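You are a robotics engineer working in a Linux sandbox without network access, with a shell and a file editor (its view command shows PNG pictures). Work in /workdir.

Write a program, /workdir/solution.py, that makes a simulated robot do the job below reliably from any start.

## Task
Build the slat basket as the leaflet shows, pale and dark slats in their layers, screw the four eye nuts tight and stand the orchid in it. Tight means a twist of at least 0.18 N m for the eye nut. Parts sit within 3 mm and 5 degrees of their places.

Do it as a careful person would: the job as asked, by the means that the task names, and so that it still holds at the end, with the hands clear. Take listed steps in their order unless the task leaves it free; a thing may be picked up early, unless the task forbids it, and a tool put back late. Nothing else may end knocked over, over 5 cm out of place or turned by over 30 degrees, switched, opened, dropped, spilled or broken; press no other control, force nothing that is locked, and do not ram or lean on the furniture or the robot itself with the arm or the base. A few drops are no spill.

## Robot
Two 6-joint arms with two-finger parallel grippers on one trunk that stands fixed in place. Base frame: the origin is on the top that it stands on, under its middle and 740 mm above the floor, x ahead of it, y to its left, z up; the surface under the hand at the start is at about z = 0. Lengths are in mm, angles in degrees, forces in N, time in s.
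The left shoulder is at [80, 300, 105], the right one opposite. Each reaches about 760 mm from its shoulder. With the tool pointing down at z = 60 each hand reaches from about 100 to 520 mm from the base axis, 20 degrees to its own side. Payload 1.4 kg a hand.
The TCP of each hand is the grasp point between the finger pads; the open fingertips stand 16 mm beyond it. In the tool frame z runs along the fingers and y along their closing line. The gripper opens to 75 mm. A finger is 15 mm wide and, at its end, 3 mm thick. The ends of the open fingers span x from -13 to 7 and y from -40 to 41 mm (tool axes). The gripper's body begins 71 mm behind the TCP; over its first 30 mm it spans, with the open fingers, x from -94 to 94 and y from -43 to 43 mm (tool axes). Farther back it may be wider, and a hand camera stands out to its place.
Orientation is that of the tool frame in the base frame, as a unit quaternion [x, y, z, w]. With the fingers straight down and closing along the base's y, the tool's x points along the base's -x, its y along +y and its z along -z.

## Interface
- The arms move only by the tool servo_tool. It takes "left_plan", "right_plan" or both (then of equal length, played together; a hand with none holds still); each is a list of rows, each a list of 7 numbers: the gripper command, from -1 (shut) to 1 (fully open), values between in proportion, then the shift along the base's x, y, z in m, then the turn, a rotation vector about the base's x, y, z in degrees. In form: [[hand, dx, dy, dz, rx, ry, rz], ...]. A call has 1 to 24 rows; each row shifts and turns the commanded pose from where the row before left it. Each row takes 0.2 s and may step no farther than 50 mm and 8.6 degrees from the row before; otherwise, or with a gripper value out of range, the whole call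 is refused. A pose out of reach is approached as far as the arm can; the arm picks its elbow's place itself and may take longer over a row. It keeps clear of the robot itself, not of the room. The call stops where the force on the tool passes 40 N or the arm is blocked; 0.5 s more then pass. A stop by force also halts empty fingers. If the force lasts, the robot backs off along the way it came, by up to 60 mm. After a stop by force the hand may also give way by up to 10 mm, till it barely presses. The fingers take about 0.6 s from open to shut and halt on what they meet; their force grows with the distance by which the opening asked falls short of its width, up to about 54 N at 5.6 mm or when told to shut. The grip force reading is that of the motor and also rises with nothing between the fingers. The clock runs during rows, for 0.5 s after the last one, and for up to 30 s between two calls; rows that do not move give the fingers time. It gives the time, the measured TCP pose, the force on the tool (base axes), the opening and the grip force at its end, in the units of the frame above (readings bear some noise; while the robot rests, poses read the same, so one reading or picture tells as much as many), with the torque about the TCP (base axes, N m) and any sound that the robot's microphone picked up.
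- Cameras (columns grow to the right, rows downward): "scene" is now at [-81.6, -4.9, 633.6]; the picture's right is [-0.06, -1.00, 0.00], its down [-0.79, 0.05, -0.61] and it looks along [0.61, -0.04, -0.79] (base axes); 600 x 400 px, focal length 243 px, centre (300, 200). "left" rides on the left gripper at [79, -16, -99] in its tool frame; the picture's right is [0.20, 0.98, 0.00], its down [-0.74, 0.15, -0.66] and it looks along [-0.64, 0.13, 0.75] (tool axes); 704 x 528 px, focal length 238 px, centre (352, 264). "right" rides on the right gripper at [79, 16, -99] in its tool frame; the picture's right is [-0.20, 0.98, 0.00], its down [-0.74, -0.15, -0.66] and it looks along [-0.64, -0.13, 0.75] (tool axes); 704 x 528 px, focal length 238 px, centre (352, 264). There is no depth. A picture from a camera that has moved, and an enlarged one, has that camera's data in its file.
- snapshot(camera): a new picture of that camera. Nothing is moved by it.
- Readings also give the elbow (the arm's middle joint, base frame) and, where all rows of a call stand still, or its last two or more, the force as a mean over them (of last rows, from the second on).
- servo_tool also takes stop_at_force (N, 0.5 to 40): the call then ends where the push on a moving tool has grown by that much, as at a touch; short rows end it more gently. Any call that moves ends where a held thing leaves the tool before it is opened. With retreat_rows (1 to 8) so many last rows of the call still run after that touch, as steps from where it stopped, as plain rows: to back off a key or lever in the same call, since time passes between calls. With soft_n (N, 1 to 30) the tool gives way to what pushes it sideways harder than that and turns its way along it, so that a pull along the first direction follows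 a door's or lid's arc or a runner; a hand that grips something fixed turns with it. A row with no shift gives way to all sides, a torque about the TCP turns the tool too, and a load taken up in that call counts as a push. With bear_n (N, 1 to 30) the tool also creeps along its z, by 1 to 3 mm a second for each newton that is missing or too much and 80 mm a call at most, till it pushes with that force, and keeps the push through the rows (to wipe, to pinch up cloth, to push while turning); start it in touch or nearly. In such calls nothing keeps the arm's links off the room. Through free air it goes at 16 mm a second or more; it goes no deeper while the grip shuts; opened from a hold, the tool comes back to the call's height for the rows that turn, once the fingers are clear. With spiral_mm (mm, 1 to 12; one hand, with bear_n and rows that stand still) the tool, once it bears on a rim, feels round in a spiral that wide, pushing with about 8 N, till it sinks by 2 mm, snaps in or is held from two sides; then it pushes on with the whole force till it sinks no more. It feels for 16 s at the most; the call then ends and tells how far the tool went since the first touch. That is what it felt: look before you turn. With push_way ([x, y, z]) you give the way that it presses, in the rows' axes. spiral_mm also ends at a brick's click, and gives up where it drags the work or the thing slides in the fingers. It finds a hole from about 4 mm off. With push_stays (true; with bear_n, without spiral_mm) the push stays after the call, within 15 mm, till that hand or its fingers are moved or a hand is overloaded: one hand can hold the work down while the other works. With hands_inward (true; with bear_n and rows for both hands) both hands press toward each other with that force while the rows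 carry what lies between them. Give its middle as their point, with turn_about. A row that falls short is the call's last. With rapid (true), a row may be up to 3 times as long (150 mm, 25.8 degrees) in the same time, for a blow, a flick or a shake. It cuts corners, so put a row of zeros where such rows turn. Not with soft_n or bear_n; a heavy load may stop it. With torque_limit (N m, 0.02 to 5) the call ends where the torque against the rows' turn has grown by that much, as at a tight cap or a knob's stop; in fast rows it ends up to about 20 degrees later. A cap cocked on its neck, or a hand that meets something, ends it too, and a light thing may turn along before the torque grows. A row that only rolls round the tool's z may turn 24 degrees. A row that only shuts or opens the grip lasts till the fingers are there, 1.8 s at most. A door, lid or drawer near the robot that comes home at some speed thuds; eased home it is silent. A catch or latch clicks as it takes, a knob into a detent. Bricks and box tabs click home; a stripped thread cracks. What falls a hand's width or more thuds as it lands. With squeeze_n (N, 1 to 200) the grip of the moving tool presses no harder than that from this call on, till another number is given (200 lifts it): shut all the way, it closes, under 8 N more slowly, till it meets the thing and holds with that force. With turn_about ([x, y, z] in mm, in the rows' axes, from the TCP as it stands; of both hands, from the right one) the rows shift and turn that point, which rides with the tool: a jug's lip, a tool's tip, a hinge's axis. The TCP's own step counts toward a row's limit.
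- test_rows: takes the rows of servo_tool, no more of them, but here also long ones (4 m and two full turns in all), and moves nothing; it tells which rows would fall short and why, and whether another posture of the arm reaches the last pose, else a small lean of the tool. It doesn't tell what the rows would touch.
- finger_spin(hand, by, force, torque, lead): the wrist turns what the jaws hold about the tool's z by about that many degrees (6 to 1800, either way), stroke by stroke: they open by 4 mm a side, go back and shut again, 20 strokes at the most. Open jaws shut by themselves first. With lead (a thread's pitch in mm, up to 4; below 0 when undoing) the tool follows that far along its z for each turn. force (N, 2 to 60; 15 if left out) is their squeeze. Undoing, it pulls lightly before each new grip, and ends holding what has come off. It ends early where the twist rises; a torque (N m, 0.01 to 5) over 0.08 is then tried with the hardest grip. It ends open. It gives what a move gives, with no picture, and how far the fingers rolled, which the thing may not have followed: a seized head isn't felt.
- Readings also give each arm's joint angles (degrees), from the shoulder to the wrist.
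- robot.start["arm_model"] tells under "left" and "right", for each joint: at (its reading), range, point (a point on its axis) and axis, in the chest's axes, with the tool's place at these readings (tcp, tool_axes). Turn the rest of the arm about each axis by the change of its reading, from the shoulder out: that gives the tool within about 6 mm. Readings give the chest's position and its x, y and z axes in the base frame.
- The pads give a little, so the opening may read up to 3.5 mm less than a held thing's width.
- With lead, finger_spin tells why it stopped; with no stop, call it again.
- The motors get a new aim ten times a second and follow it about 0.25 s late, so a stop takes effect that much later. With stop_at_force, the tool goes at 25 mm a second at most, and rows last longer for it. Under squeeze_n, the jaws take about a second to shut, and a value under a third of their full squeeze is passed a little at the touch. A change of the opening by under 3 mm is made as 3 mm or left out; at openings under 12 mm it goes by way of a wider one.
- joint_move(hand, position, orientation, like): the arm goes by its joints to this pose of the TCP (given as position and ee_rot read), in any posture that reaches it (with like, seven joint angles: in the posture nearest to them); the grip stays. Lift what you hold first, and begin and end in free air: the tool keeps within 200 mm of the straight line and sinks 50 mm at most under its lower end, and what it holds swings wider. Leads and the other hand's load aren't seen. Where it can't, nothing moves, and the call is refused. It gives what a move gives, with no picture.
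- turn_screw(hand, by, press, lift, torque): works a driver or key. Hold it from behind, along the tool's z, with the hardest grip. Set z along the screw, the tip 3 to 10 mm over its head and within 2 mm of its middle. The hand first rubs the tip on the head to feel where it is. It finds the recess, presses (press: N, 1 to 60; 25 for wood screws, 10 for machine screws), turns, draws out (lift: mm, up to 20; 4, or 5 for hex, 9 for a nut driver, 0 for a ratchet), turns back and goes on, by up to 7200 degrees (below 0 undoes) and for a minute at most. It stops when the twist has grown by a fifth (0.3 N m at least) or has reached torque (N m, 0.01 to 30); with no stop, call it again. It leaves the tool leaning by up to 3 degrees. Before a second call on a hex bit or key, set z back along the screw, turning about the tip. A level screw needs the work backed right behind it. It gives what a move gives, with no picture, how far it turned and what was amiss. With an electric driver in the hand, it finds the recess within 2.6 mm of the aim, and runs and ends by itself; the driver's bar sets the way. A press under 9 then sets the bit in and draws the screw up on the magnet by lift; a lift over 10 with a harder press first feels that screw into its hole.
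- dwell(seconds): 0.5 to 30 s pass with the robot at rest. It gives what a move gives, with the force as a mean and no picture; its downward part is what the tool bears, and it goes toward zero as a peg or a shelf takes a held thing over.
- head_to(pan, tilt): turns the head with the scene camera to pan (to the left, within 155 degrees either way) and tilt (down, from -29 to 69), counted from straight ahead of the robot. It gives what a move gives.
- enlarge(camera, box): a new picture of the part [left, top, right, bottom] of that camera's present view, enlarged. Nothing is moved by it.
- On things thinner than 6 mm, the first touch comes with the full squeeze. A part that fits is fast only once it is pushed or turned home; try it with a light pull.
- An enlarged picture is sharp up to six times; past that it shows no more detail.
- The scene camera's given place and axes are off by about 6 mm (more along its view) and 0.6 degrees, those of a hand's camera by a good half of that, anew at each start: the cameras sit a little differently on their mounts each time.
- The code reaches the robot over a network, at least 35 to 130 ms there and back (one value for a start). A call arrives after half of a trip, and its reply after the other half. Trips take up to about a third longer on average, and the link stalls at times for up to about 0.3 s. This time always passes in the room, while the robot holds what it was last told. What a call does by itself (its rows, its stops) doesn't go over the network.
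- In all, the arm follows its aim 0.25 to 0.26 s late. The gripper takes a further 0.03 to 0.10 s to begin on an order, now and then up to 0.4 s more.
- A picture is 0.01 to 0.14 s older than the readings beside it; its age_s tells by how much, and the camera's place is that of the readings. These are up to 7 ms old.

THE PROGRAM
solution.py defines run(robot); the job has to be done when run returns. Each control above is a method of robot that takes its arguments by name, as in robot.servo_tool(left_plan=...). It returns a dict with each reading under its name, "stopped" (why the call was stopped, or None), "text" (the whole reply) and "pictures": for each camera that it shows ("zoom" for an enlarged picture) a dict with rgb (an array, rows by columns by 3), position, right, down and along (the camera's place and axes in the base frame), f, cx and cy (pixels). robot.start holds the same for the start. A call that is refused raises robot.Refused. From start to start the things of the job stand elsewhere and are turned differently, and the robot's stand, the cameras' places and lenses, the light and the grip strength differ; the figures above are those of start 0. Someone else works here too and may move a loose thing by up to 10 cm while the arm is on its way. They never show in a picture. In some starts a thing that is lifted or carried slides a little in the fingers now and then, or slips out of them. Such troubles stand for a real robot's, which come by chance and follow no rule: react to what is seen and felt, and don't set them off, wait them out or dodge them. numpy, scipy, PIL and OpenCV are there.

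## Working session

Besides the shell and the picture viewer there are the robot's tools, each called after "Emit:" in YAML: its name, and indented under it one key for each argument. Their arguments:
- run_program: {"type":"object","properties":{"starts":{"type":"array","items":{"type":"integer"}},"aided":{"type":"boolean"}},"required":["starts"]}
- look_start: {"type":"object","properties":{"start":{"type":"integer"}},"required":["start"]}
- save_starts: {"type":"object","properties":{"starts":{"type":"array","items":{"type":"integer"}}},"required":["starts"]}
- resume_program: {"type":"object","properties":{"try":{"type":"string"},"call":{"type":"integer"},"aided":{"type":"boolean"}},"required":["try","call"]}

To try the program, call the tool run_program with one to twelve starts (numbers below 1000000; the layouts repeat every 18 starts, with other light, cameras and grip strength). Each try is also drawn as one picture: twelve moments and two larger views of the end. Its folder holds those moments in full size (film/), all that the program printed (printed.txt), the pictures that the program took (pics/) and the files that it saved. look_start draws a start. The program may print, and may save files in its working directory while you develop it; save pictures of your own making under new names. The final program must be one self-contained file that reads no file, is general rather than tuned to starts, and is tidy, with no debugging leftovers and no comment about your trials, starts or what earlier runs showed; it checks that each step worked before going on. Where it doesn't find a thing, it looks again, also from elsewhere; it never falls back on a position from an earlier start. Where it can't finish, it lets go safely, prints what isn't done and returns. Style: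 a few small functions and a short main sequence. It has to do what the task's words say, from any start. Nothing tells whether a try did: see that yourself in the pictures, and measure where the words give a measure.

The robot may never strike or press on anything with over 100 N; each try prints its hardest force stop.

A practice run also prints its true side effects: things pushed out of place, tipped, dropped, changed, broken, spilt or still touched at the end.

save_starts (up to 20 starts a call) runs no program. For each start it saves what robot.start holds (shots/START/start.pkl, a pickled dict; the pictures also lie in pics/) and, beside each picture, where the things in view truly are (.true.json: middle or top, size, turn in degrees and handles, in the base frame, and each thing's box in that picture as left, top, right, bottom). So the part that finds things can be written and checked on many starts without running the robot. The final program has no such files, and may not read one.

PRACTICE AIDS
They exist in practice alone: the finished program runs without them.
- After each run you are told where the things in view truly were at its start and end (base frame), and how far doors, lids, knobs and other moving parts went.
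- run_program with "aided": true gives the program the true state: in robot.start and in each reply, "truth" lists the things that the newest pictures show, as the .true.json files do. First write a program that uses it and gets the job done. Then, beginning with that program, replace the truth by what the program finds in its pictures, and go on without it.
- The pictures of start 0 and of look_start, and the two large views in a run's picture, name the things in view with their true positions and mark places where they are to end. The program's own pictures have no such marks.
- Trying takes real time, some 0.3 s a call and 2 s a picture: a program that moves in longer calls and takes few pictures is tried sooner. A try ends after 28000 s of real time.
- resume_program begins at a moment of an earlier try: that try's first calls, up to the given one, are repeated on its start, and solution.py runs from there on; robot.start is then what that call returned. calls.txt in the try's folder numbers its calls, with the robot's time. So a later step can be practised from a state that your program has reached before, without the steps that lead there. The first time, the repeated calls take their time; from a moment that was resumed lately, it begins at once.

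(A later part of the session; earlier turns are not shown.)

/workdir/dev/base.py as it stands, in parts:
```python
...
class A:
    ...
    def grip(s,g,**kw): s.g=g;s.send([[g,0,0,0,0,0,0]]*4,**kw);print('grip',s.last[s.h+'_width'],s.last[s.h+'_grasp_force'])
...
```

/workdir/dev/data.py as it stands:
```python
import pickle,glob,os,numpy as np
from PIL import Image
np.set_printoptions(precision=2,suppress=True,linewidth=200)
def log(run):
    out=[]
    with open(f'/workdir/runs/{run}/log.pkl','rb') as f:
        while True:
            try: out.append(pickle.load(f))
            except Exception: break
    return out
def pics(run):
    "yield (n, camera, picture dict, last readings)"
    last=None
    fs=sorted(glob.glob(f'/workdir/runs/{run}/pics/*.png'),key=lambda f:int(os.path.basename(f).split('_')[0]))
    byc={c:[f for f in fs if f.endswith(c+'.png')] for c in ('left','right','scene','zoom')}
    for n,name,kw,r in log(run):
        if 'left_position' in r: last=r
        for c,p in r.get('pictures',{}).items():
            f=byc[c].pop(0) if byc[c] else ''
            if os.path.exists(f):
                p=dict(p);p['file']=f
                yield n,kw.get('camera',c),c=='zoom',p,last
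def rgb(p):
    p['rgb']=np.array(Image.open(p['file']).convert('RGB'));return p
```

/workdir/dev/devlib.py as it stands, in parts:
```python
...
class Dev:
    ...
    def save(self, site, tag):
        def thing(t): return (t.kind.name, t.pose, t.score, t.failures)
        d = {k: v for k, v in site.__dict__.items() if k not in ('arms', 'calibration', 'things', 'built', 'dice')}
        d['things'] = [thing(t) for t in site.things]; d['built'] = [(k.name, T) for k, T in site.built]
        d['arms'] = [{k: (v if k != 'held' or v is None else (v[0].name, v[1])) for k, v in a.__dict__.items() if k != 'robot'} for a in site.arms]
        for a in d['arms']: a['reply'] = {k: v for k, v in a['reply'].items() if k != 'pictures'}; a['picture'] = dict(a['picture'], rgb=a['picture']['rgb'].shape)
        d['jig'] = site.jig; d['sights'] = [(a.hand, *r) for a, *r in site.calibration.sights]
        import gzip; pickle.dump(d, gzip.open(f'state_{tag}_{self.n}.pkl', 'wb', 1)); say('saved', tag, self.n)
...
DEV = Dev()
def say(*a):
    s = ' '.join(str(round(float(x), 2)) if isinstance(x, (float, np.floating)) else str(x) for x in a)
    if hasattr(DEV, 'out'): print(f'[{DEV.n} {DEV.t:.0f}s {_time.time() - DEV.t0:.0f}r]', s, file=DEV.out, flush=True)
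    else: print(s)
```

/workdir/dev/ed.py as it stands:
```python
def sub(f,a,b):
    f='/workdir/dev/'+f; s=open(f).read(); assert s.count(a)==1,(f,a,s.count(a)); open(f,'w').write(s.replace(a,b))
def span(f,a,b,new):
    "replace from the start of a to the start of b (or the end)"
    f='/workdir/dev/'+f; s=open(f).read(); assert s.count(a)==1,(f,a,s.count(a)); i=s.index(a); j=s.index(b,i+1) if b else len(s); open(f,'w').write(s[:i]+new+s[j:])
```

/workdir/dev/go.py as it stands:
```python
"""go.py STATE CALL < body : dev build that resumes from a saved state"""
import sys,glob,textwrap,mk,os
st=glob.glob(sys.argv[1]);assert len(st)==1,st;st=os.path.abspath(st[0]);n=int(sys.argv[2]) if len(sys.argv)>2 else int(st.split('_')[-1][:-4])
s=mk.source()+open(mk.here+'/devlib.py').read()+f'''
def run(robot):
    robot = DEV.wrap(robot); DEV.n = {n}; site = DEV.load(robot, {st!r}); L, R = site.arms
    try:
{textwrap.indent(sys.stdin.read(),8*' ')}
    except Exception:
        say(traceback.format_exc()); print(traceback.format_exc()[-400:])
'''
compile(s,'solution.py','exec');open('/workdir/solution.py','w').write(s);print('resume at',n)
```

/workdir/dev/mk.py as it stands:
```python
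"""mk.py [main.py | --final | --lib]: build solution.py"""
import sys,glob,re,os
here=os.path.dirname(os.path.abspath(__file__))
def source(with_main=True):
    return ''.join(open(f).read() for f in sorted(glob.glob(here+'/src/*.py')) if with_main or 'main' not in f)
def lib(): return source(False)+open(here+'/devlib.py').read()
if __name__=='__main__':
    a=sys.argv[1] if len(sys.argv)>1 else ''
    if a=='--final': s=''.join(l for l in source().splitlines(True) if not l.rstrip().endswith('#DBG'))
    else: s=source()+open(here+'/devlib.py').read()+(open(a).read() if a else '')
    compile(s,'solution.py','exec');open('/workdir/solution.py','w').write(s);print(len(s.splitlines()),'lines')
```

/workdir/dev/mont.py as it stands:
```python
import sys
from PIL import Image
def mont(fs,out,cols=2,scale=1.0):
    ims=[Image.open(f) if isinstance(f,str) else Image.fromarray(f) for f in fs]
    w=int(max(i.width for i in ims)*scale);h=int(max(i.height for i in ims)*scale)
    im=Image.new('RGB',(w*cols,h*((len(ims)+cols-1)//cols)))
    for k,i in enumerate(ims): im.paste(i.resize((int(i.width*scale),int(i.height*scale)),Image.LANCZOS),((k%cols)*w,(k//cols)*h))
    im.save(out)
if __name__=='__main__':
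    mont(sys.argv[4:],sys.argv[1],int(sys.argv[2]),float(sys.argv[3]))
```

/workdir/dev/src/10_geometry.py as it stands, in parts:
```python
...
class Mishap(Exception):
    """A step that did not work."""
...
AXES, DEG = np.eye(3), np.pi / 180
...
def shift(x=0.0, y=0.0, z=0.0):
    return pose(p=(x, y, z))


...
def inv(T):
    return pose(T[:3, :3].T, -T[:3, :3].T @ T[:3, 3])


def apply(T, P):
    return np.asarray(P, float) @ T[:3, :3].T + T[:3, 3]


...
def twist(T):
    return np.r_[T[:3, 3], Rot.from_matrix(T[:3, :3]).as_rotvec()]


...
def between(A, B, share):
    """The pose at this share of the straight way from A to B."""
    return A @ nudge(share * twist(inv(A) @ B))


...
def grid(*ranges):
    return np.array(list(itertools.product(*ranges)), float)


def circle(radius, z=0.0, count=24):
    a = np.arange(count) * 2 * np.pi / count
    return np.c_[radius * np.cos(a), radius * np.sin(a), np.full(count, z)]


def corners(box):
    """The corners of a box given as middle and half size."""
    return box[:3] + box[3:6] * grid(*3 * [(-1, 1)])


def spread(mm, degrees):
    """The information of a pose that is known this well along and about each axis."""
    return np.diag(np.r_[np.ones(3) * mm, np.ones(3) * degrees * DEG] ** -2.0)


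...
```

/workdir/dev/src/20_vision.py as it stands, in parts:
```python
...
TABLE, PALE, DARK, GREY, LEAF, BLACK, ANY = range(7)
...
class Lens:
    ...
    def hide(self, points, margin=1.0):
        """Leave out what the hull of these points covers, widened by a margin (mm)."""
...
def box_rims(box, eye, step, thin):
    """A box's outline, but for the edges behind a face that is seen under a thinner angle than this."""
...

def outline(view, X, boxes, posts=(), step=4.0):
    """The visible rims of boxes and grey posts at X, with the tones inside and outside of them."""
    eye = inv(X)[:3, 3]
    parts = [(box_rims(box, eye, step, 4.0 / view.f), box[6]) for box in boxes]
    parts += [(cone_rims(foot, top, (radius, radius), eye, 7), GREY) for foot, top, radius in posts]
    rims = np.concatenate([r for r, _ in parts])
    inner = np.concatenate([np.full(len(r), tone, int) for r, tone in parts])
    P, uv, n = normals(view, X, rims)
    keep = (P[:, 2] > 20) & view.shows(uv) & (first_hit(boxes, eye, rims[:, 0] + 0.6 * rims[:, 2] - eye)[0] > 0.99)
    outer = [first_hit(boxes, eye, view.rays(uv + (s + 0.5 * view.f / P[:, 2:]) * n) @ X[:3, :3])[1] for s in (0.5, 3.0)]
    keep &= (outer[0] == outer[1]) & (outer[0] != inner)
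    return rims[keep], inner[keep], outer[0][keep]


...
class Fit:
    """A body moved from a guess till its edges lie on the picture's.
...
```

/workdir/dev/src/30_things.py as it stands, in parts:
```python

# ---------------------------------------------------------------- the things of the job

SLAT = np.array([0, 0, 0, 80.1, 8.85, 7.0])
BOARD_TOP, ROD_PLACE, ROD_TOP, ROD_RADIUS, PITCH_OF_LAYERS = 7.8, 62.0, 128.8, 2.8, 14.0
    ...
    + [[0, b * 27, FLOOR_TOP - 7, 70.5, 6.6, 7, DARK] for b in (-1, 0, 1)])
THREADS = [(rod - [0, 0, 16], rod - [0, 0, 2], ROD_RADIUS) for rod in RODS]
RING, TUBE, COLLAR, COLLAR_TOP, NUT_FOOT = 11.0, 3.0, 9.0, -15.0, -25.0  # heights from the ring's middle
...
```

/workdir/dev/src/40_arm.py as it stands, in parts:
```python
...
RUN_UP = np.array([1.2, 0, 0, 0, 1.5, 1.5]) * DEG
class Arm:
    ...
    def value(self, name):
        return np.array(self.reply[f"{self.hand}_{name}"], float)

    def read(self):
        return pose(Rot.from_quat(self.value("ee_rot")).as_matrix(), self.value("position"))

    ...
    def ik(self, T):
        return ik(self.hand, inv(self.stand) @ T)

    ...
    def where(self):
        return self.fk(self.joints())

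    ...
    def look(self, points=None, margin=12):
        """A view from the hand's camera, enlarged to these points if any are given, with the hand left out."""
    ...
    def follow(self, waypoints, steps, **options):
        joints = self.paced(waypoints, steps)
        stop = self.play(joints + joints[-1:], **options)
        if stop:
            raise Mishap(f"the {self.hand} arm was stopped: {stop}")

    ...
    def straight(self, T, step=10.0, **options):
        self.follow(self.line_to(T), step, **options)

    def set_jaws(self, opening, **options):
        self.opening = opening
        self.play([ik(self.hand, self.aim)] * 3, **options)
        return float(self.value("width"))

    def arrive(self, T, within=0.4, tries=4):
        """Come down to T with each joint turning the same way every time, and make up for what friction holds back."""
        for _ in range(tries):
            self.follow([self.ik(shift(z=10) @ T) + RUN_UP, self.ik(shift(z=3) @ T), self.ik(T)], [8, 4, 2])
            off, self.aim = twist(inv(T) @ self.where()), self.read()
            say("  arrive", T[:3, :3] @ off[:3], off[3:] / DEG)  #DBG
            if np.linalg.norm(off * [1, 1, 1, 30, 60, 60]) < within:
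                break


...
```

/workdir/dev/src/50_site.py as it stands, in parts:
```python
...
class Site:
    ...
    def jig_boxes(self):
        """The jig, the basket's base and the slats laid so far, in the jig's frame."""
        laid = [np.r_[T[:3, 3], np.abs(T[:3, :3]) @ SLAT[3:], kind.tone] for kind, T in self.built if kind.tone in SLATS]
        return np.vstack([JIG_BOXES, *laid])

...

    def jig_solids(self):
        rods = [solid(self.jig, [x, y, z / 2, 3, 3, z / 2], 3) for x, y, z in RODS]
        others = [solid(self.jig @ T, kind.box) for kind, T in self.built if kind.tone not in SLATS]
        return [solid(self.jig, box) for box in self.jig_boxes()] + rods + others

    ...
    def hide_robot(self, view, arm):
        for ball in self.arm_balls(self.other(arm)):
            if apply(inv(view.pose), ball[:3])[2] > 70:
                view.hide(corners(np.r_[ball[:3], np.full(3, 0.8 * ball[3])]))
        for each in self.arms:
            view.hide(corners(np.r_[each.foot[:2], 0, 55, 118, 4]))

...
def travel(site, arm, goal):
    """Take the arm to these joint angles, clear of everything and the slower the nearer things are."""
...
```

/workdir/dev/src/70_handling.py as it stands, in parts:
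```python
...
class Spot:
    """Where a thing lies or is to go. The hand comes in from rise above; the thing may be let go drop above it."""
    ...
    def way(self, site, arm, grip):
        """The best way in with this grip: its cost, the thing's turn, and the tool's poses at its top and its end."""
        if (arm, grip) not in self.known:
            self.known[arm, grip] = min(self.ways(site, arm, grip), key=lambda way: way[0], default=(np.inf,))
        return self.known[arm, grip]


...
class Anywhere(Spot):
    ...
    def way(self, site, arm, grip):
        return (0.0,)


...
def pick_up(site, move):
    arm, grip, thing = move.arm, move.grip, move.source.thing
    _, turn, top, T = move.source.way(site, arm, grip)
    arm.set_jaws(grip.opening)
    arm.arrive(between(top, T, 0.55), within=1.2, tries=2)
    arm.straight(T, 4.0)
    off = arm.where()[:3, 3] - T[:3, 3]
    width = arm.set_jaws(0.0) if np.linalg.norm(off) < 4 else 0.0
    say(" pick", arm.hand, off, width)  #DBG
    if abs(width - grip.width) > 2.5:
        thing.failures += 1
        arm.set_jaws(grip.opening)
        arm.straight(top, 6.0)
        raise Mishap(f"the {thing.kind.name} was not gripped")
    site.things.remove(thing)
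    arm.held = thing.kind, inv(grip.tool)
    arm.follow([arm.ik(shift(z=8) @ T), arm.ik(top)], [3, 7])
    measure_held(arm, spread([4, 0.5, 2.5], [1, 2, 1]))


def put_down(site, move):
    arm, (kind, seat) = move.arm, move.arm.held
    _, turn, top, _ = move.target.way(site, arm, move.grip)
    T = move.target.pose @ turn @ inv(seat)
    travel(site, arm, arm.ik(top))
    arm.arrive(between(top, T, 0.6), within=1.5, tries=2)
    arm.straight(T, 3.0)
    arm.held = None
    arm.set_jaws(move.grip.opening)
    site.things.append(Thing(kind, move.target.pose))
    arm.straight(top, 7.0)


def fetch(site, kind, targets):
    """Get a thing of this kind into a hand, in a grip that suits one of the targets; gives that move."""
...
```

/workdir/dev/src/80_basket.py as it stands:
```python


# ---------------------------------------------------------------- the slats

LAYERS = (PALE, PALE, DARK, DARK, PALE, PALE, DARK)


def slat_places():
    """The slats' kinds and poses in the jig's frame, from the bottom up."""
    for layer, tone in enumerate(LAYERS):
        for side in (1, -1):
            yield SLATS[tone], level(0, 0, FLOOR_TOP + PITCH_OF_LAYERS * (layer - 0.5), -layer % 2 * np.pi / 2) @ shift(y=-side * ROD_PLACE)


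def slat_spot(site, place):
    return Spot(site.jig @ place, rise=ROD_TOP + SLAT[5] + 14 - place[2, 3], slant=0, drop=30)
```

View /workdir/start0/pics/000_scene.png

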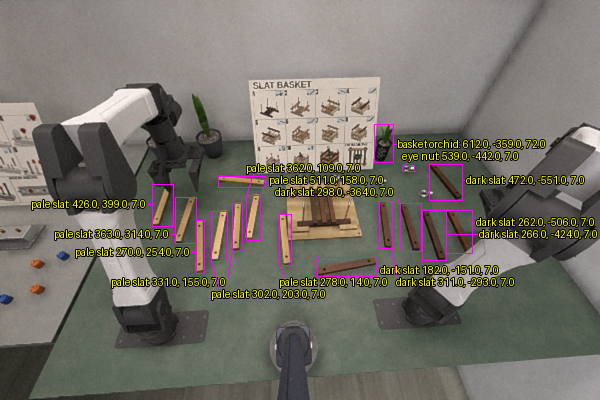

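```bash
cd /workdir; ls; ls runs | tail -30; ls dev dev/st; cat dev/off.py; cat dev/ed.py; cat runs/014_start0/say.txt | tail -70; df -h /workdir | tail -1
```

```text
dev
pics
runs
shots
solution.py
start0
006_start18
006_start7
007_start0
008_start0
009_start0
010_start0
011_start2
011_start4
011_start7
012_start0
012_start13
012_start2
012_start4
012_start7
012_start8
013_start1
013_start10
013_start11
013_start12
013_start14
013_start15
013_start16
013_start17
013_start3
013_start5
013_start6
013_start9
014_start0
015_start0
016_start0
dev:
armfit.py
ba.py
base.py
data.py
devlib.py
e1.py
e2.py
e3.py
e4.py
ed.py
fits.pkl
fits2.pkl
go.py
gt.py
gt2.py
jig.py
kin.py
m1.py
maps.py
mk.py
mont.py
off.py
p.npy
rec.py
src
st
t.py
t2.py
vis.py

dev/st:
state_start0_0.pkl
state_start7_0.pkl
"""offline helpers"""
import sys; sys.path.insert(0,'/workdir/dev')
import mk, glob, json, time
from PIL import Image
exec(mk.lib())
from data import log, pics
from mont import mont
def R(run): return run if '_' in str(run) else os.path.basename(glob.glob(f'/workdir/runs/{int(run):03d}_*')[0])
def state(run,tag):
    fs=sorted(glob.glob(f'/workdir/runs/{run}/state_{tag}_*.pkl'),key=lambda f:int(f.split('_')[-1][:-4]))
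    return DEV.load(None,fs[-1])
def each_view(run,ns=None):
    L=log(run);notes={n:kw for n,name,kw,r in L if name=='note:view'}
    for n,c,z,p,r in pics(run):
        if n in notes and (ns is None or n in ns):
            k=notes[n];p['rgb']=np.array(Image.open(p['file']).convert('RGB'));v=View(p,k['pose'],k['tint']);v.n=n;v.tool=k['tool'];v.hand=k['hand'];v.width=k['width']
            for hull in hand_hulls(k['width']): v.hide(apply(k['tool'],hull),k['margin'])
            yield v
def views(run,ns=None): return {v.n:v for v in each_view(run,ns)}
def survey_views(run):
    K=[kw for n,name,kw,r in log(run) if name in ('note:views','note:survey')];H={n:h for k in K for n,h in zip(k['ns'],k['hidden'])}
    for v in each_view(run,H):
        v.hidden=np.unpackbits(H[v.n]).reshape(v.hidden.shape);yield v
def truth(i):
    T={}
    for f in glob.glob(f'/workdir/shots/{i%18}/pics/*.true.json'):
        for t in json.load(open(f))['things']: T[(t['name'],tuple(t['centre']))]=t
    return list(T.values())
def overlay(v,items=(),s=1,gamma=.75,hid=True):
    im=cv2.resize((255*(v.rgb/255)**gamma).astype(np.uint8),None,fx=s,fy=s,interpolation=cv2.INTER_CUBIC)
    if hid: cv2.drawContours(im,cv2.findContours(cv2.resize(v.hidden,None,fx=s,fy=s),cv2.RETR_LIST,cv2.CHAIN_APPROX_NONE)[0],-1,(0,200,255),1)
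    for T,edges in items:
        X=inv(v.pose)@T;rims=edges(v,X)[0]
        for u,w in v.project(apply(X,rims[:,0])): cv2.circle(im,(int(((u+.5)*s-.5)*8),int(((w+.5)*s-.5)*8)),7,(255,0,255),-1,cv2.LINE_AA,3)
    return im
def mapimg(site,s=2):
    im=np.zeros(MAP_SIZE+(3,),np.uint8);im[site.seen>0]=(130,130,130);im[site.bare>0]=(100,120,100);im[site.bare>.3*site.seen]=(70,110,80);im[site.room[0]<0]=(200,60,60);im[site.room[1]<0]=(230,130,60)
    out=(site.walls-MAP[...,:2]@WALL_WAYS.T).min(-1)<0;im[out]=im[out]//2+np.array([0,0,100],np.uint8)
    im=cv2.resize(im,None,fx=s,fy=s,interpolation=cv2.INTER_NEAREST)
    col={'pale slat':(255,255,0),'dark slat':(255,120,0),'eye nut':(0,255,255),'orchid':(255,0,255)}
    def box(T,b,c): cv2.polylines(im,[cv2.convexHull((((apply(T,corners(b))[:,:2]-MAP_CORNER)/CELL+.5)*s)[:,::-1].astype(np.int32))],True,c,1)
    for t in site.things: box(t.pose,t.kind.box,col[t.kind.name])
    box(site.jig,JIG_BOXES[0],(255,255,255))
    return np.ascontiguousarray(im[::-1,::-1])
def compare(site,i):
    out=[]
    for t in truth(i):
        c=[x for x in site.things if x.kind.name in t['name']]
        if not c: out.append(('MISS',t['name']));continue
        x=min(c,key=lambda x:np.linalg.norm(apply(x.pose,x.kind.box[:3])[:2]-t['centre'][:2]));out.append(np.linalg.norm(apply(x.pose,x.kind.box[:3])[:2]-t['centre'][:2]).round(1).item())
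    return out
def sub(f,a,b):
    f='/workdir/dev/'+f; s=open(f).read(); assert s.count(a)==1,(f,a,s.count(a)); open(f,'w').write(s.replace(a,b))
def span(f,a,b,new):
    "replace from the start of a to the start of b (or the end)"
    f='/workdir/dev/'+f; s=open(f).read(); assert s.count(a)==1,(f,a,s.count(a)); i=s.index(a); j=s.index(b,i+1) if b else len(s); open(f,'w').write(s[:i]+new+s[j:])
[161 227s 23r]   arrive [ 0.33 -0.41  1.29] [-0.11 -0.14  0.02]
[162 227s 24r] jig 0.89 274 [ 0.52 -0.72  0.49  0.18 -0.04 -0.09]
[162 227s 24r] miss [-0.18  0.15  0.97 -0.   -0.23 -0.01]
[163 229s 25r]   arrive [-1.11  0.52 -0.6 ] [0.26 0.13 0.09]
[164 230s 26r]   arrive [-0.23  0.53 -1.1 ] [-0.03  0.11 -0.21]
[165 233s 27r]   arrive [ 0.47 -0.83 -0.02] [ 0.14 -0.12  0.1 ]
[166 234s 28r]   arrive [ 1.15 -0.7   0.29] [-0.34 -0.11  0.08]
[167 234s 29r] jig 0.89 274 [ 0.68 -0.53  0.98  0.25 -0.04 -0.07]
[167 234s 29r] miss [ 1.   -0.64 -0.12  0.28 -0.11  0.02]
[167 234s 29r] saved over 167
[168 237s 30r] down 132.8 [-0.21  0.22  0.9 ] [-0.1  0.2  0.7] [-0.05  0.03  0.01]
[169 238s 31r] down 126.8 [-0.69  0.85  1.01] [0.8 1.4 0.5] [-0.02 -0.02 -0.01]
[170 240s 33r] down 118.8 [-1.05  0.28 -0.39] [1.5 0.5 0.1] [-0.02  0.01 -0.02]
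[172 245s 36r] end [-0.11  0.52  3.22] [1.2 1.1 1. ]
[176 251s 40r] move pale slat left 2.4 [321.74 153.39] [369.81 -41.45  28.8 ] [-1.17 13.73] 26.0
[179 256s 43r]  confirm 1.0 [-0.12  1.46  0.06] 6.94 0.0
[181 260s 44r]   arrive [ 0.5  -0.5   2.59] [-0.04 -0.18 -0.23]
[182 262s 44r]   arrive [-0.88 -0.16 -0.55] [-0.18  0.06  0.16]
[184 265s 46r]  pick left [ 0.65 -0.07  0.03] 16.7
[186 268s 48r]  held 0.79 56 [ 0.01 -0.25  2.14 -0.05 -0.57 -0.07]
[188 273s 51r]   arrive [ 0.94  0.34 -1.58] [-0.04 -0.16 -0.02]
[189 275s 52r]   arrive [-0.74 -0.32 -2.79] [-0.35  0.32  0.15]
[190 277s 53r]   arrive [0.12 0.4  1.38] [0.1  0.31 0.05]
[191 279s 54r]   arrive [-0.05  0.16 -2.35] [-0.27 -0.05  0.03]
[192 279s 55r] jig 0.88 263 [ 0.12  0.02  0.58  0.05 -0.18  0.32]
[195 282s 58r]   arrive [-1.35 -0.7  -0.85] [ 0.35 -0.03 -0.13]
[196 285s 59r]   arrive [0.92 1.04 0.32] [0.09 0.21 0.15]
[197 287s 60r]   arrive [ 1.16 -0.74 -0.06] [-0.06 -0.27  0.08]
[198 289s 61r]   arrive [-1.85 -0.13  0.92] [-0.21  0.08 -0.01]
[199 289s 62r] jig 0.91 206 [ 0.72 -0.22  0.52 -0.06  0.16  0.17]
[199 289s 62r] miss [-3.44 -0.11  1.09  0.29 -0.25  0.25]
[200 291s 63r]   arrive [0.56 0.68 0.86] [ 0.22 -0.13 -0.24]
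[201 293s 65r]   arrive [-0.59 -0.68 -1.03] [ 0.06 -0.02  0.15]
[202 295s 66r]   arrive [ 1.07  0.78 -0.12] [ 0.13 -0.01 -0.11]
[203 297s 67r]   arrive [-0.49 -0.19 -0.86] [-0.52  0.13  0.16]
[204 297s 68r] jig 0.92 219 [ 0.72 -0.38  0.3  -0.07  0.    0.19]
[204 297s 68r] miss [-0.12  0.06 -0.64  0.55  0.29  0.06]
[204 297s 68r] saved over 204
[205 300s 69r] down 132.8 [ 1.03  0.14 -0.12] [ 1.7 -3.   1.5] [0.04 0.   0.05]
[206 301s 70r] down 126.8 [0.94 0.12 0.86] [ 1.4 -2.3  0.5] [ 0.03  0.03 -0.02]
[207 303s 71r] down 118.8 [ 0.56 -0.08  3.03] [ 0.9 -1.3  0. ] [ 0.   -0.01  0.04]
[209 308s 74r] end [0.17 0.25 6.39] [ 0.9 -0.7 -0.2]
[213 314s 78r] move pale slat left 2.84 [279.3   17.65] [ 431.73 -103.54   42.8 ] [-45.31  12.93] 40.0
[216 319s 81r]  confirm 1.0 [-10.61  -3.6   -0.56] 6.54 0.0
[218 323s 82r]   arrive [ 1.15 -1.19  6.55] [ 1.   -0.53 -0.43]
[219 325s 82r]   arrive [-0.2   1.05 -0.95] [-0.35  0.1   0.28]
[221 328s 84r]  pick left [-0.17  1.06 -0.9 ] 16.7
[223 331s 86r]  held 0.54 54 [ 0.15 -0.01  1.21  0.2   0.27  0.2 ]
[226 345s 93r]   arrive [-0.96  0.32 -6.38] [ 0.19  1.13 -0.51]
[227 349s 96r]   arrive [0.04 0.11 3.4 ] [-0.25 -0.59  0.24]
[228 353s 98r]   arrive [-0.24 -1.    5.54] [-0.56 -0.34  0.55]
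[229 358s 101r]   arrive [ -0.14   1.43 -11.54] [ 1.06  0.91 -0.95]
[230 358s 102r] jig 0.85 254 [ 4.63 -0.87  1.52 -0.2   0.19 -0.03]
[233 361s 105r]   arrive [ 0.24 -0.39  3.24] [0.03 0.11 0.04]
[234 363s 106r]   arrive [ 0.52 -0.05  0.39] [-0.22 -0.25  0.31]
[235 366s 107r]   arrive [-0.36 -1.32 -0.32] [-0.11 -0.16 -0.08]
[236 368s 108r]   arrive [ 1.02  0.64 -0.54] [ 0.05  0.03 -0.15]
[237 368s 109r] jig 0.79 267 [ 2.32 -0.11 -0.26 -0.47  0.28 -0.1 ]
[237 368s 109r] miss [ 0.7   3.16  1.32 -0.05  0.3   0.15]
[238 370s 110r]   arrive [-1.37  0.18  0.88] [0.02 0.12 0.09]
[239 372s 111r]   arrive [ 0.95 -0.43 -0.24] [ 0.06  0.01 -0.02]
[240 374s 112r]   arrive [-0.46  0.18 -0.31] [ 0.15 -0.15 -0.23]
[241 376s 114r]   arrive [ 0.11  1.29 -2.19] [ 0.04  0.18 -0.09]
[242 376s 114r] jig 0.8 261 [ 1.88  0.56  0.22 -0.22  0.2  -0.01]
[242 376s 114r] miss [-1.17  0.76 -2.9  -0.16 -0.06 -0.04]
[242 376s 114r] saved over 242
[243 378s 115r] down 132.8 [ 0.94 -0.48  2.75] [ 2.1 -1.3  0.6] [ 0.03 -0.03 -0.02]
[244 380s 116r] down 126.8 [0.35 0.11 2.2 ] [ 0.4 -1.9  0.4] [ 0.04  0.03 -0.01]
[245 382s 118r] down 118.8 [ 0.06 -0.26  1.97] [ 2.4 -1.9  1. ] [0.06 0.04 0.02]
[247 386s 121r] end [0.47 0.48 5.22] [ 2.6 -2.1  1.1]
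/dev/vda        252G  2.6G   79G   4% /
```

```bash
cd /workdir; cat > dev/t.py <<'E'
import sys; sys.path.insert(0,'/workdir/dev')
from off import *
L=log('014_start0')
print([(n,name) for n,name,kw,r in L if name in('snapshot','enlarge')])
print(sorted(os.listdir('runs/014_start0/pics'))[-30:])
print(open('dev/data.py').read())
E
python3 dev/t.py; cat dev/mont.py
```

```text
[(142, 'snapshot'), (149, 'enlarge'), (155, 'snapshot'), (156, 'enlarge'), (157, 'enlarge'), (162, 'snapshot'), (167, 'snapshot'), (171, 'snapshot'), (174, 'snapshot'), (176, 'snapshot'), (179, 'snapshot'), (186, 'enlarge'), (192, 'snapshot'), (193, 'enlarge'), (194, 'enlarge'), (199, 'snapshot'), (204, 'snapshot'), (208, 'snapshot'), (211, 'snapshot'), (213, 'snapshot'), (216, 'snapshot'), (223, 'enlarge'), (230, 'snapshot'), (231, 'enlarge'), (232, 'enlarge'), (237, 'snapshot'), (242, 'snapshot'), (246, 'snapshot'), (249, 'snapshot'), (251, 'snapshot')]
['232_left.json', '232_left.png', '238_left.json', '238_left.png', '242_left.json', '242_left.png', '246_left.json', '246_left.png', '248_left.json', '248_left.png', '251_left.json', '251_left.png', '259_zoom.json', '259_zoom.png', '267_left.json', '267_left.png', '268_zoom.json', '268_zoom.png', '269_zoom.json', '269_zoom.png', '275_left.json', '275_left.png', '280_left.json', '280_left.png', '284_left.json', '284_left.png', '288_left.json', '288_left.png', '290_left.json', '290_left.png']
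import pickle,glob,os,numpy as np
from PIL import Image
np.set_printoptions(precision=2,suppress=True,linewidth=200)
def log(run):
    out=[]
    with open(f'/workdir/runs/{run}/log.pkl','rb') as f:
        while True:
            try: out.append(pickle.load(f))
            except Exception: break
    return out
def pics(run):
    "yield (n, camera, picture dict, last readings)"
    last=None
    fs=sorted(glob.glob(f'/workdir/runs/{run}/pics/*.png'),key=lambda f:int(os.path.basename(f).split('_')[0]))
    byc={c:[f for f in fs if f.endswith(c+'.png')] for c in ('left','right','scene','zoom')}
    for n,name,kw,r in log(run):
        if 'left_position' in r: last=r
        for c,p in r.get('pictures',{}).items():
            f=byc[c].pop(0) if byc[c] else ''
            if os.path.exists(f):
                p=dict(p);p['file']=f
                yield n,kw.get('camera',c),c=='zoom',p,last
def rgb(p):
    p['rgb']=np.array(Image.open(p['file']).convert('RGB'));return p

import sys
from PIL import Image
def mont(fs,out,cols=2,scale=1.0):
    ims=[Image.open(f) if isinstance(f,str) else Image.fromarray(f) for f in fs]
    w=int(max(i.width for i in ims)*scale);h=int(max(i.height for i in ims)*scale)
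    im=Image.new('RGB',(w*cols,h*((len(ims)+cols-1)//cols)))
    for k,i in enumerate(ims): im.paste(i.resize((int(i.width*scale),int(i.height*scale)),Image.LANCZOS),((k%cols)*w,(k//cols)*h))
    im.save(out)
if __name__=='__main__':
    mont(sys.argv[4:],sys.argv[1],int(sys.argv[2]),float(sys.argv[3]))
```

```bash
cd /workdir; ls runs/014_start0/pics/*.png | xargs -n1 basename | tr '\n' ' '; P=runs/014_start0/pics; python3 dev/mont.py /tmp/a.png 2 1 $P/238_left.png $P/242_left.png $P/280_left.png $P/288_left.png
```

```text
168_right.png 176_zoom.png 183_right.png 184_zoom.png 185_zoom.png 191_right.png 197_right.png 201_right.png 204_right.png 207_right.png 210_left.png 218_zoom.png 225_left.png 226_zoom.png 227_zoom.png 232_left.png 238_left.png 242_left.png 246_left.png 248_left.png 251_left.png 259_zoom.png 267_left.png 268_zoom.png 269_zoom.png 275_left.png 280_left.png 284_left.png 288_left.png 290_left.png 
```

View /tmp/a.png

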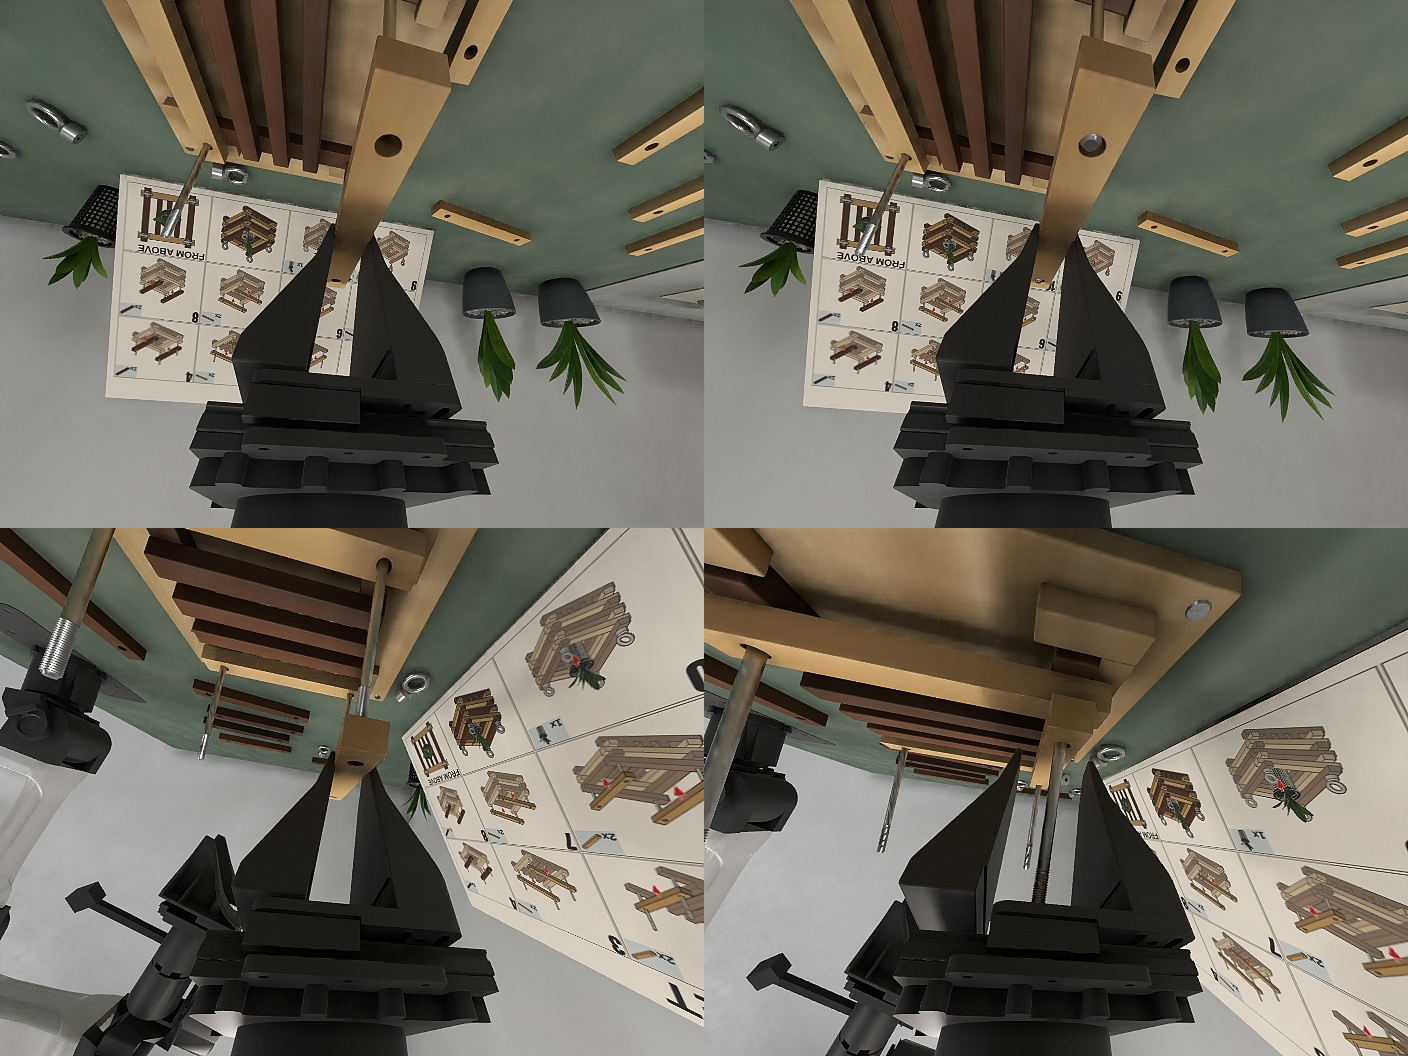

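```bash
cd /workdir/dev; cat > t.py <<'E'
from ed import *
span('src/40_arm.py','    def arrive(self','\n\n# ------','''    def arrive(self, T, within, marks=((0, 0, 0),), tries=4):
        """Come down to T with each joint turning the same way every time, and make up for what friction holds back,
        till these points of the tool's frame stand over their places."""
        for _ in range(tries):
            self.follow([self.ik(shift(z=10) @ T) + RUN_UP, self.ik(shift(z=3) @ T), self.ik(T)], [8, 4, 2])
            off = np.linalg.norm((apply(self.where(), marks) - apply(T, marks)) * [1, 1, 0.35], axis=1).max()
            say("  arrive", off, (apply(self.where(), marks) - apply(T, marks)).ravel())  #DBG
            self.aim = between(self.aim, self.read(), np.clip(off / 3, 0.4, 0.9))
            if off < within:
                break
''')
sub('src/20_vision.py','''def outline(view, X, boxes, posts=(), step=4.0):
    """The visible rims of boxes and grey posts at X, with the tones inside and outside of them."""
    eye = inv(X)[:3, 3]
    parts = [(box_rims(box, eye, step, 4.0 / view.f), box[6]) for box in boxes]''','''def outline(view, X, boxes, posts=(), step=4.0, first=0):
    """The visible rims of boxes (from the first on) and grey posts at X, with the tones inside and outside of them."""
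    eye = inv(X)[:3, 3]
    parts = [(box_rims(box, eye, step, 4.0 / view.f), box[6]) for box in boxes[first:]]''')
sub('src/50_site.py','''    def jig_solids(self):''','''    def basket_edges(self, view, X):
        return outline(view, X, self.jig_boxes(), THREADS, first=BASE_BOXES_FROM)

    def jig_solids(self):''')
sub('src/30_things.py','THREADS = [','BASE_BOXES_FROM = 9\nTHREADS = [')
sub('src/70_handling.py','arm.arrive(between(top, T, 0.55), within=1.2, tries=2)','arm.arrive(between(top, T, 0.55), 1.5, tries=3)')
sub('src/70_handling.py','arm.arrive(between(top, T, 0.6), within=1.5, tries=2)','arm.arrive(between(top, T, 0.6), 1.5, tries=2)')
span('src/80_basket.py','def slat_spot',None,'''def sight_basket(site, arm):
    """Where the basket stands for this arm in its present posture; it has some play in the jig."""
    view = arm.look()
    site.hide_robot(view, arm)
    if arm.held:
        view.hide(apply(arm.where() @ arm.held[1], corners(arm.held[0].box)), 3)
    jig = Fit(view, site.jig, site.jig_edges, spread(4, 1.5), (6, 4, 3, 2))
    basket = Fit(view, jig.pose, site.basket_edges, spread([1.5, 1.5, 0.3], [0.1, 0.1, 0.6]), (4, 3, 2))
    say(" sight", jig.share, jig.count, twist(inv(site.jig) @ jig.pose) / [1, 1, 1, DEG, DEG, DEG], basket.share, basket.count, twist(inv(jig.pose) @ basket.pose) / [1, 1, 1, DEG, DEG, DEG])  #DBG
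    return site.jig if jig.share < 0.5 else jig.pose if basket.share < 0.5 else basket.pose


def thread_slat(site, arm, place):
    """Bring the held slat's holes onto the rods. Gives the tool's pose for the slat in its place."""
    def tool(height):
        return basket @ shift(z=height + SLAT[5] - place[2, 3]) @ place @ inv(arm.held[1])

    holes, basket = apply(arm.held[1], HOLES), sight_basket(site, arm)
    arm.arrive(tool(ROD_TOP + 6), 2.0, holes, 2)
    for aside in SEARCH:
        basket = sight_basket(site, arm) @ shift(*aside)
        arm.arrive(tool(ROD_TOP + 5), 1.0, holes, 5)
        arm.straight(tool(ROD_TOP - 14), 1.5)
        lag = arm.where()[2, 3] - tool(ROD_TOP - 14)[2, 3]
        say(" probe", aside, lag, arm.value("contact_force"), (apply(arm.where(), holes) - apply(tool(ROD_TOP - 14), holes)).ravel())  #DBG
        if lag < 7.5:
            return tool(place[2, 3] - SLAT[5])
        arm.straight(tool(ROD_TOP + 9), 4.0)
    raise Mishap("a slat would not go onto the rods")


def lay_slat(site, kind, place):
    spot = Spot(site.jig @ place, rise=ROD_TOP + SLAT[5] + 16 - place[2, 3], slant=0, drop=30)
    move = fetch(site, kind, [spot])
    arm = move.arm
    _, turn, top, end = spot.way(site, arm, move.grip)
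    drop = end[2, 3] - (spot.pose @ turn @ move.grip.tool)[2, 3]
    travel(site, arm, arm.ik(top))
    seated = shift(z=drop) @ thread_slat(site, arm, place @ turn)
    if seated[2, 3] < arm.where()[2, 3]:
        arm.straight(seated, 5.0, stop_at_force=20)
    say(" down", drop, arm.where()[:3, 3] - seated[:3, 3], arm.value("contact_force"))  #DBG
    arm.held = None
    arm.set_jaws(move.grip.opening)
    site.built.append((kind, place))
    arm.straight(shift(z=top[2, 3] - seated[2, 3]) @ seated, 8.0)
    sight_basket(site, arm)
''')
sub('src/80_basket.py','''LAYERS = (PALE, PALE, DARK, DARK, PALE, PALE, DARK)
''','''LAYERS = (PALE, PALE, DARK, DARK, PALE, PALE, DARK)
HOLES = grid((-ROD_PLACE, ROD_PLACE), [0], [-SLAT[5]])
SEARCH = np.r_[np.zeros((2, 2)), circle(2.5, 0, 6)[:, :2], circle(4.5, 0, 8)[:, :2]]
''')
E
python3 t.py; python3 go.py st/state_start0_0.pkl 140 <<'E'
for kind, place in slat_places():
    lay_slat(site, kind, place)
    DEV.save(site, 'slat')
E
```

```text
resume at 140
```

Emit:
resume_program:
  try: "012_start0"
  call: 140

```text
start 0: the program ran to its end; ended at 826 s after 322 calls; force stops 0; side effects: none; picture: runs/017_start0/film.png
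truly, at the start (base frame, mm): pale slat middle [278.0, 14.0, 7.0], turned 4.0 degrees; pale slat middle [362.0, 109.0, 7.0], turned -6.0 degrees; pale slat middle [331.0, 155.0, 7.0], turned 2.0 degrees; pale slat middle [302.0, 203.0, 7.0], turned 179.0 degrees; dark slat middle [182.0, -151.0, 7.0], turned -82.0 degrees; dark slat middle [311.0, -293.0, 7.0], turned -9.0 degrees; dark slat middle [298.0, -364.0, 7.0], turned -5.0 degrees; dark slat middle [266.0, -424.0, 7.0], turned -5.0 degrees; pale slat middle [270.0, 254.0, 7.0], turned 10.0 degrees; pale slat middle [363.0, 314.0, 7.0], turned -3.0 degrees; pale slat middle [426.0, 399.0, 7.0], turned 1.0 degrees; pale slat middle [511.0, 158.0, 7.0], turned -101.0 degrees; dark slat middle [262.0, -506.0, 7.0], turned 178.0 degrees; dark slat middle [472.0, -551.0, 7.0], turned 10.0 degrees; basket orchid middle [612.0, -359.0, 72.0], turned -1.0 degrees; eye nut middle [539.0, -442.0, 7.0], turned 162.0 degrees
truly, at the end (base frame, mm): pale slat middle [441.0, -104.0, 44.0], turned -90.0 degrees; pale slat middle [379.0, -167.0, 30.0], turned 0.0 degrees; pale slat middle [380.0, -41.0, 30.0], turned 0.0 degrees; pale slat middle [318.0, -103.0, 44.0], turned 90.0 degrees; dark slat middle [380.0, -166.0, 58.0], turned -180.0 degrees; dark slat middle [441.0, -105.0, 72.0], turned 90.0 degrees; dark slat middle [317.0, -105.0, 72.0], turned 90.0 degrees; dark slat middle [378.0, -42.0, 58.0], turned 0.0 degrees; pale slat middle [379.0, -167.0, 86.0], turned -180.0 degrees; pale slat middle [380.0, -42.0, 86.0], turned -1.0 degrees; pale slat middle [442.0, -105.0, 100.0], turned -90.0 degrees; pale slat middle [318.0, -103.0, 100.0], turned -90.0 degrees; dark slat middle [379.0, -167.0, 114.0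], turned 180.0 degrees; dark slat middle [380.0, -41.0, 114.0], turned 0.0 degrees; basket orchid middle [612.0, -359.0, 72.0], turned -1.0 degrees; eye nut middle [539.0, -442.0, 7.0], turned 162.0 degrees
```

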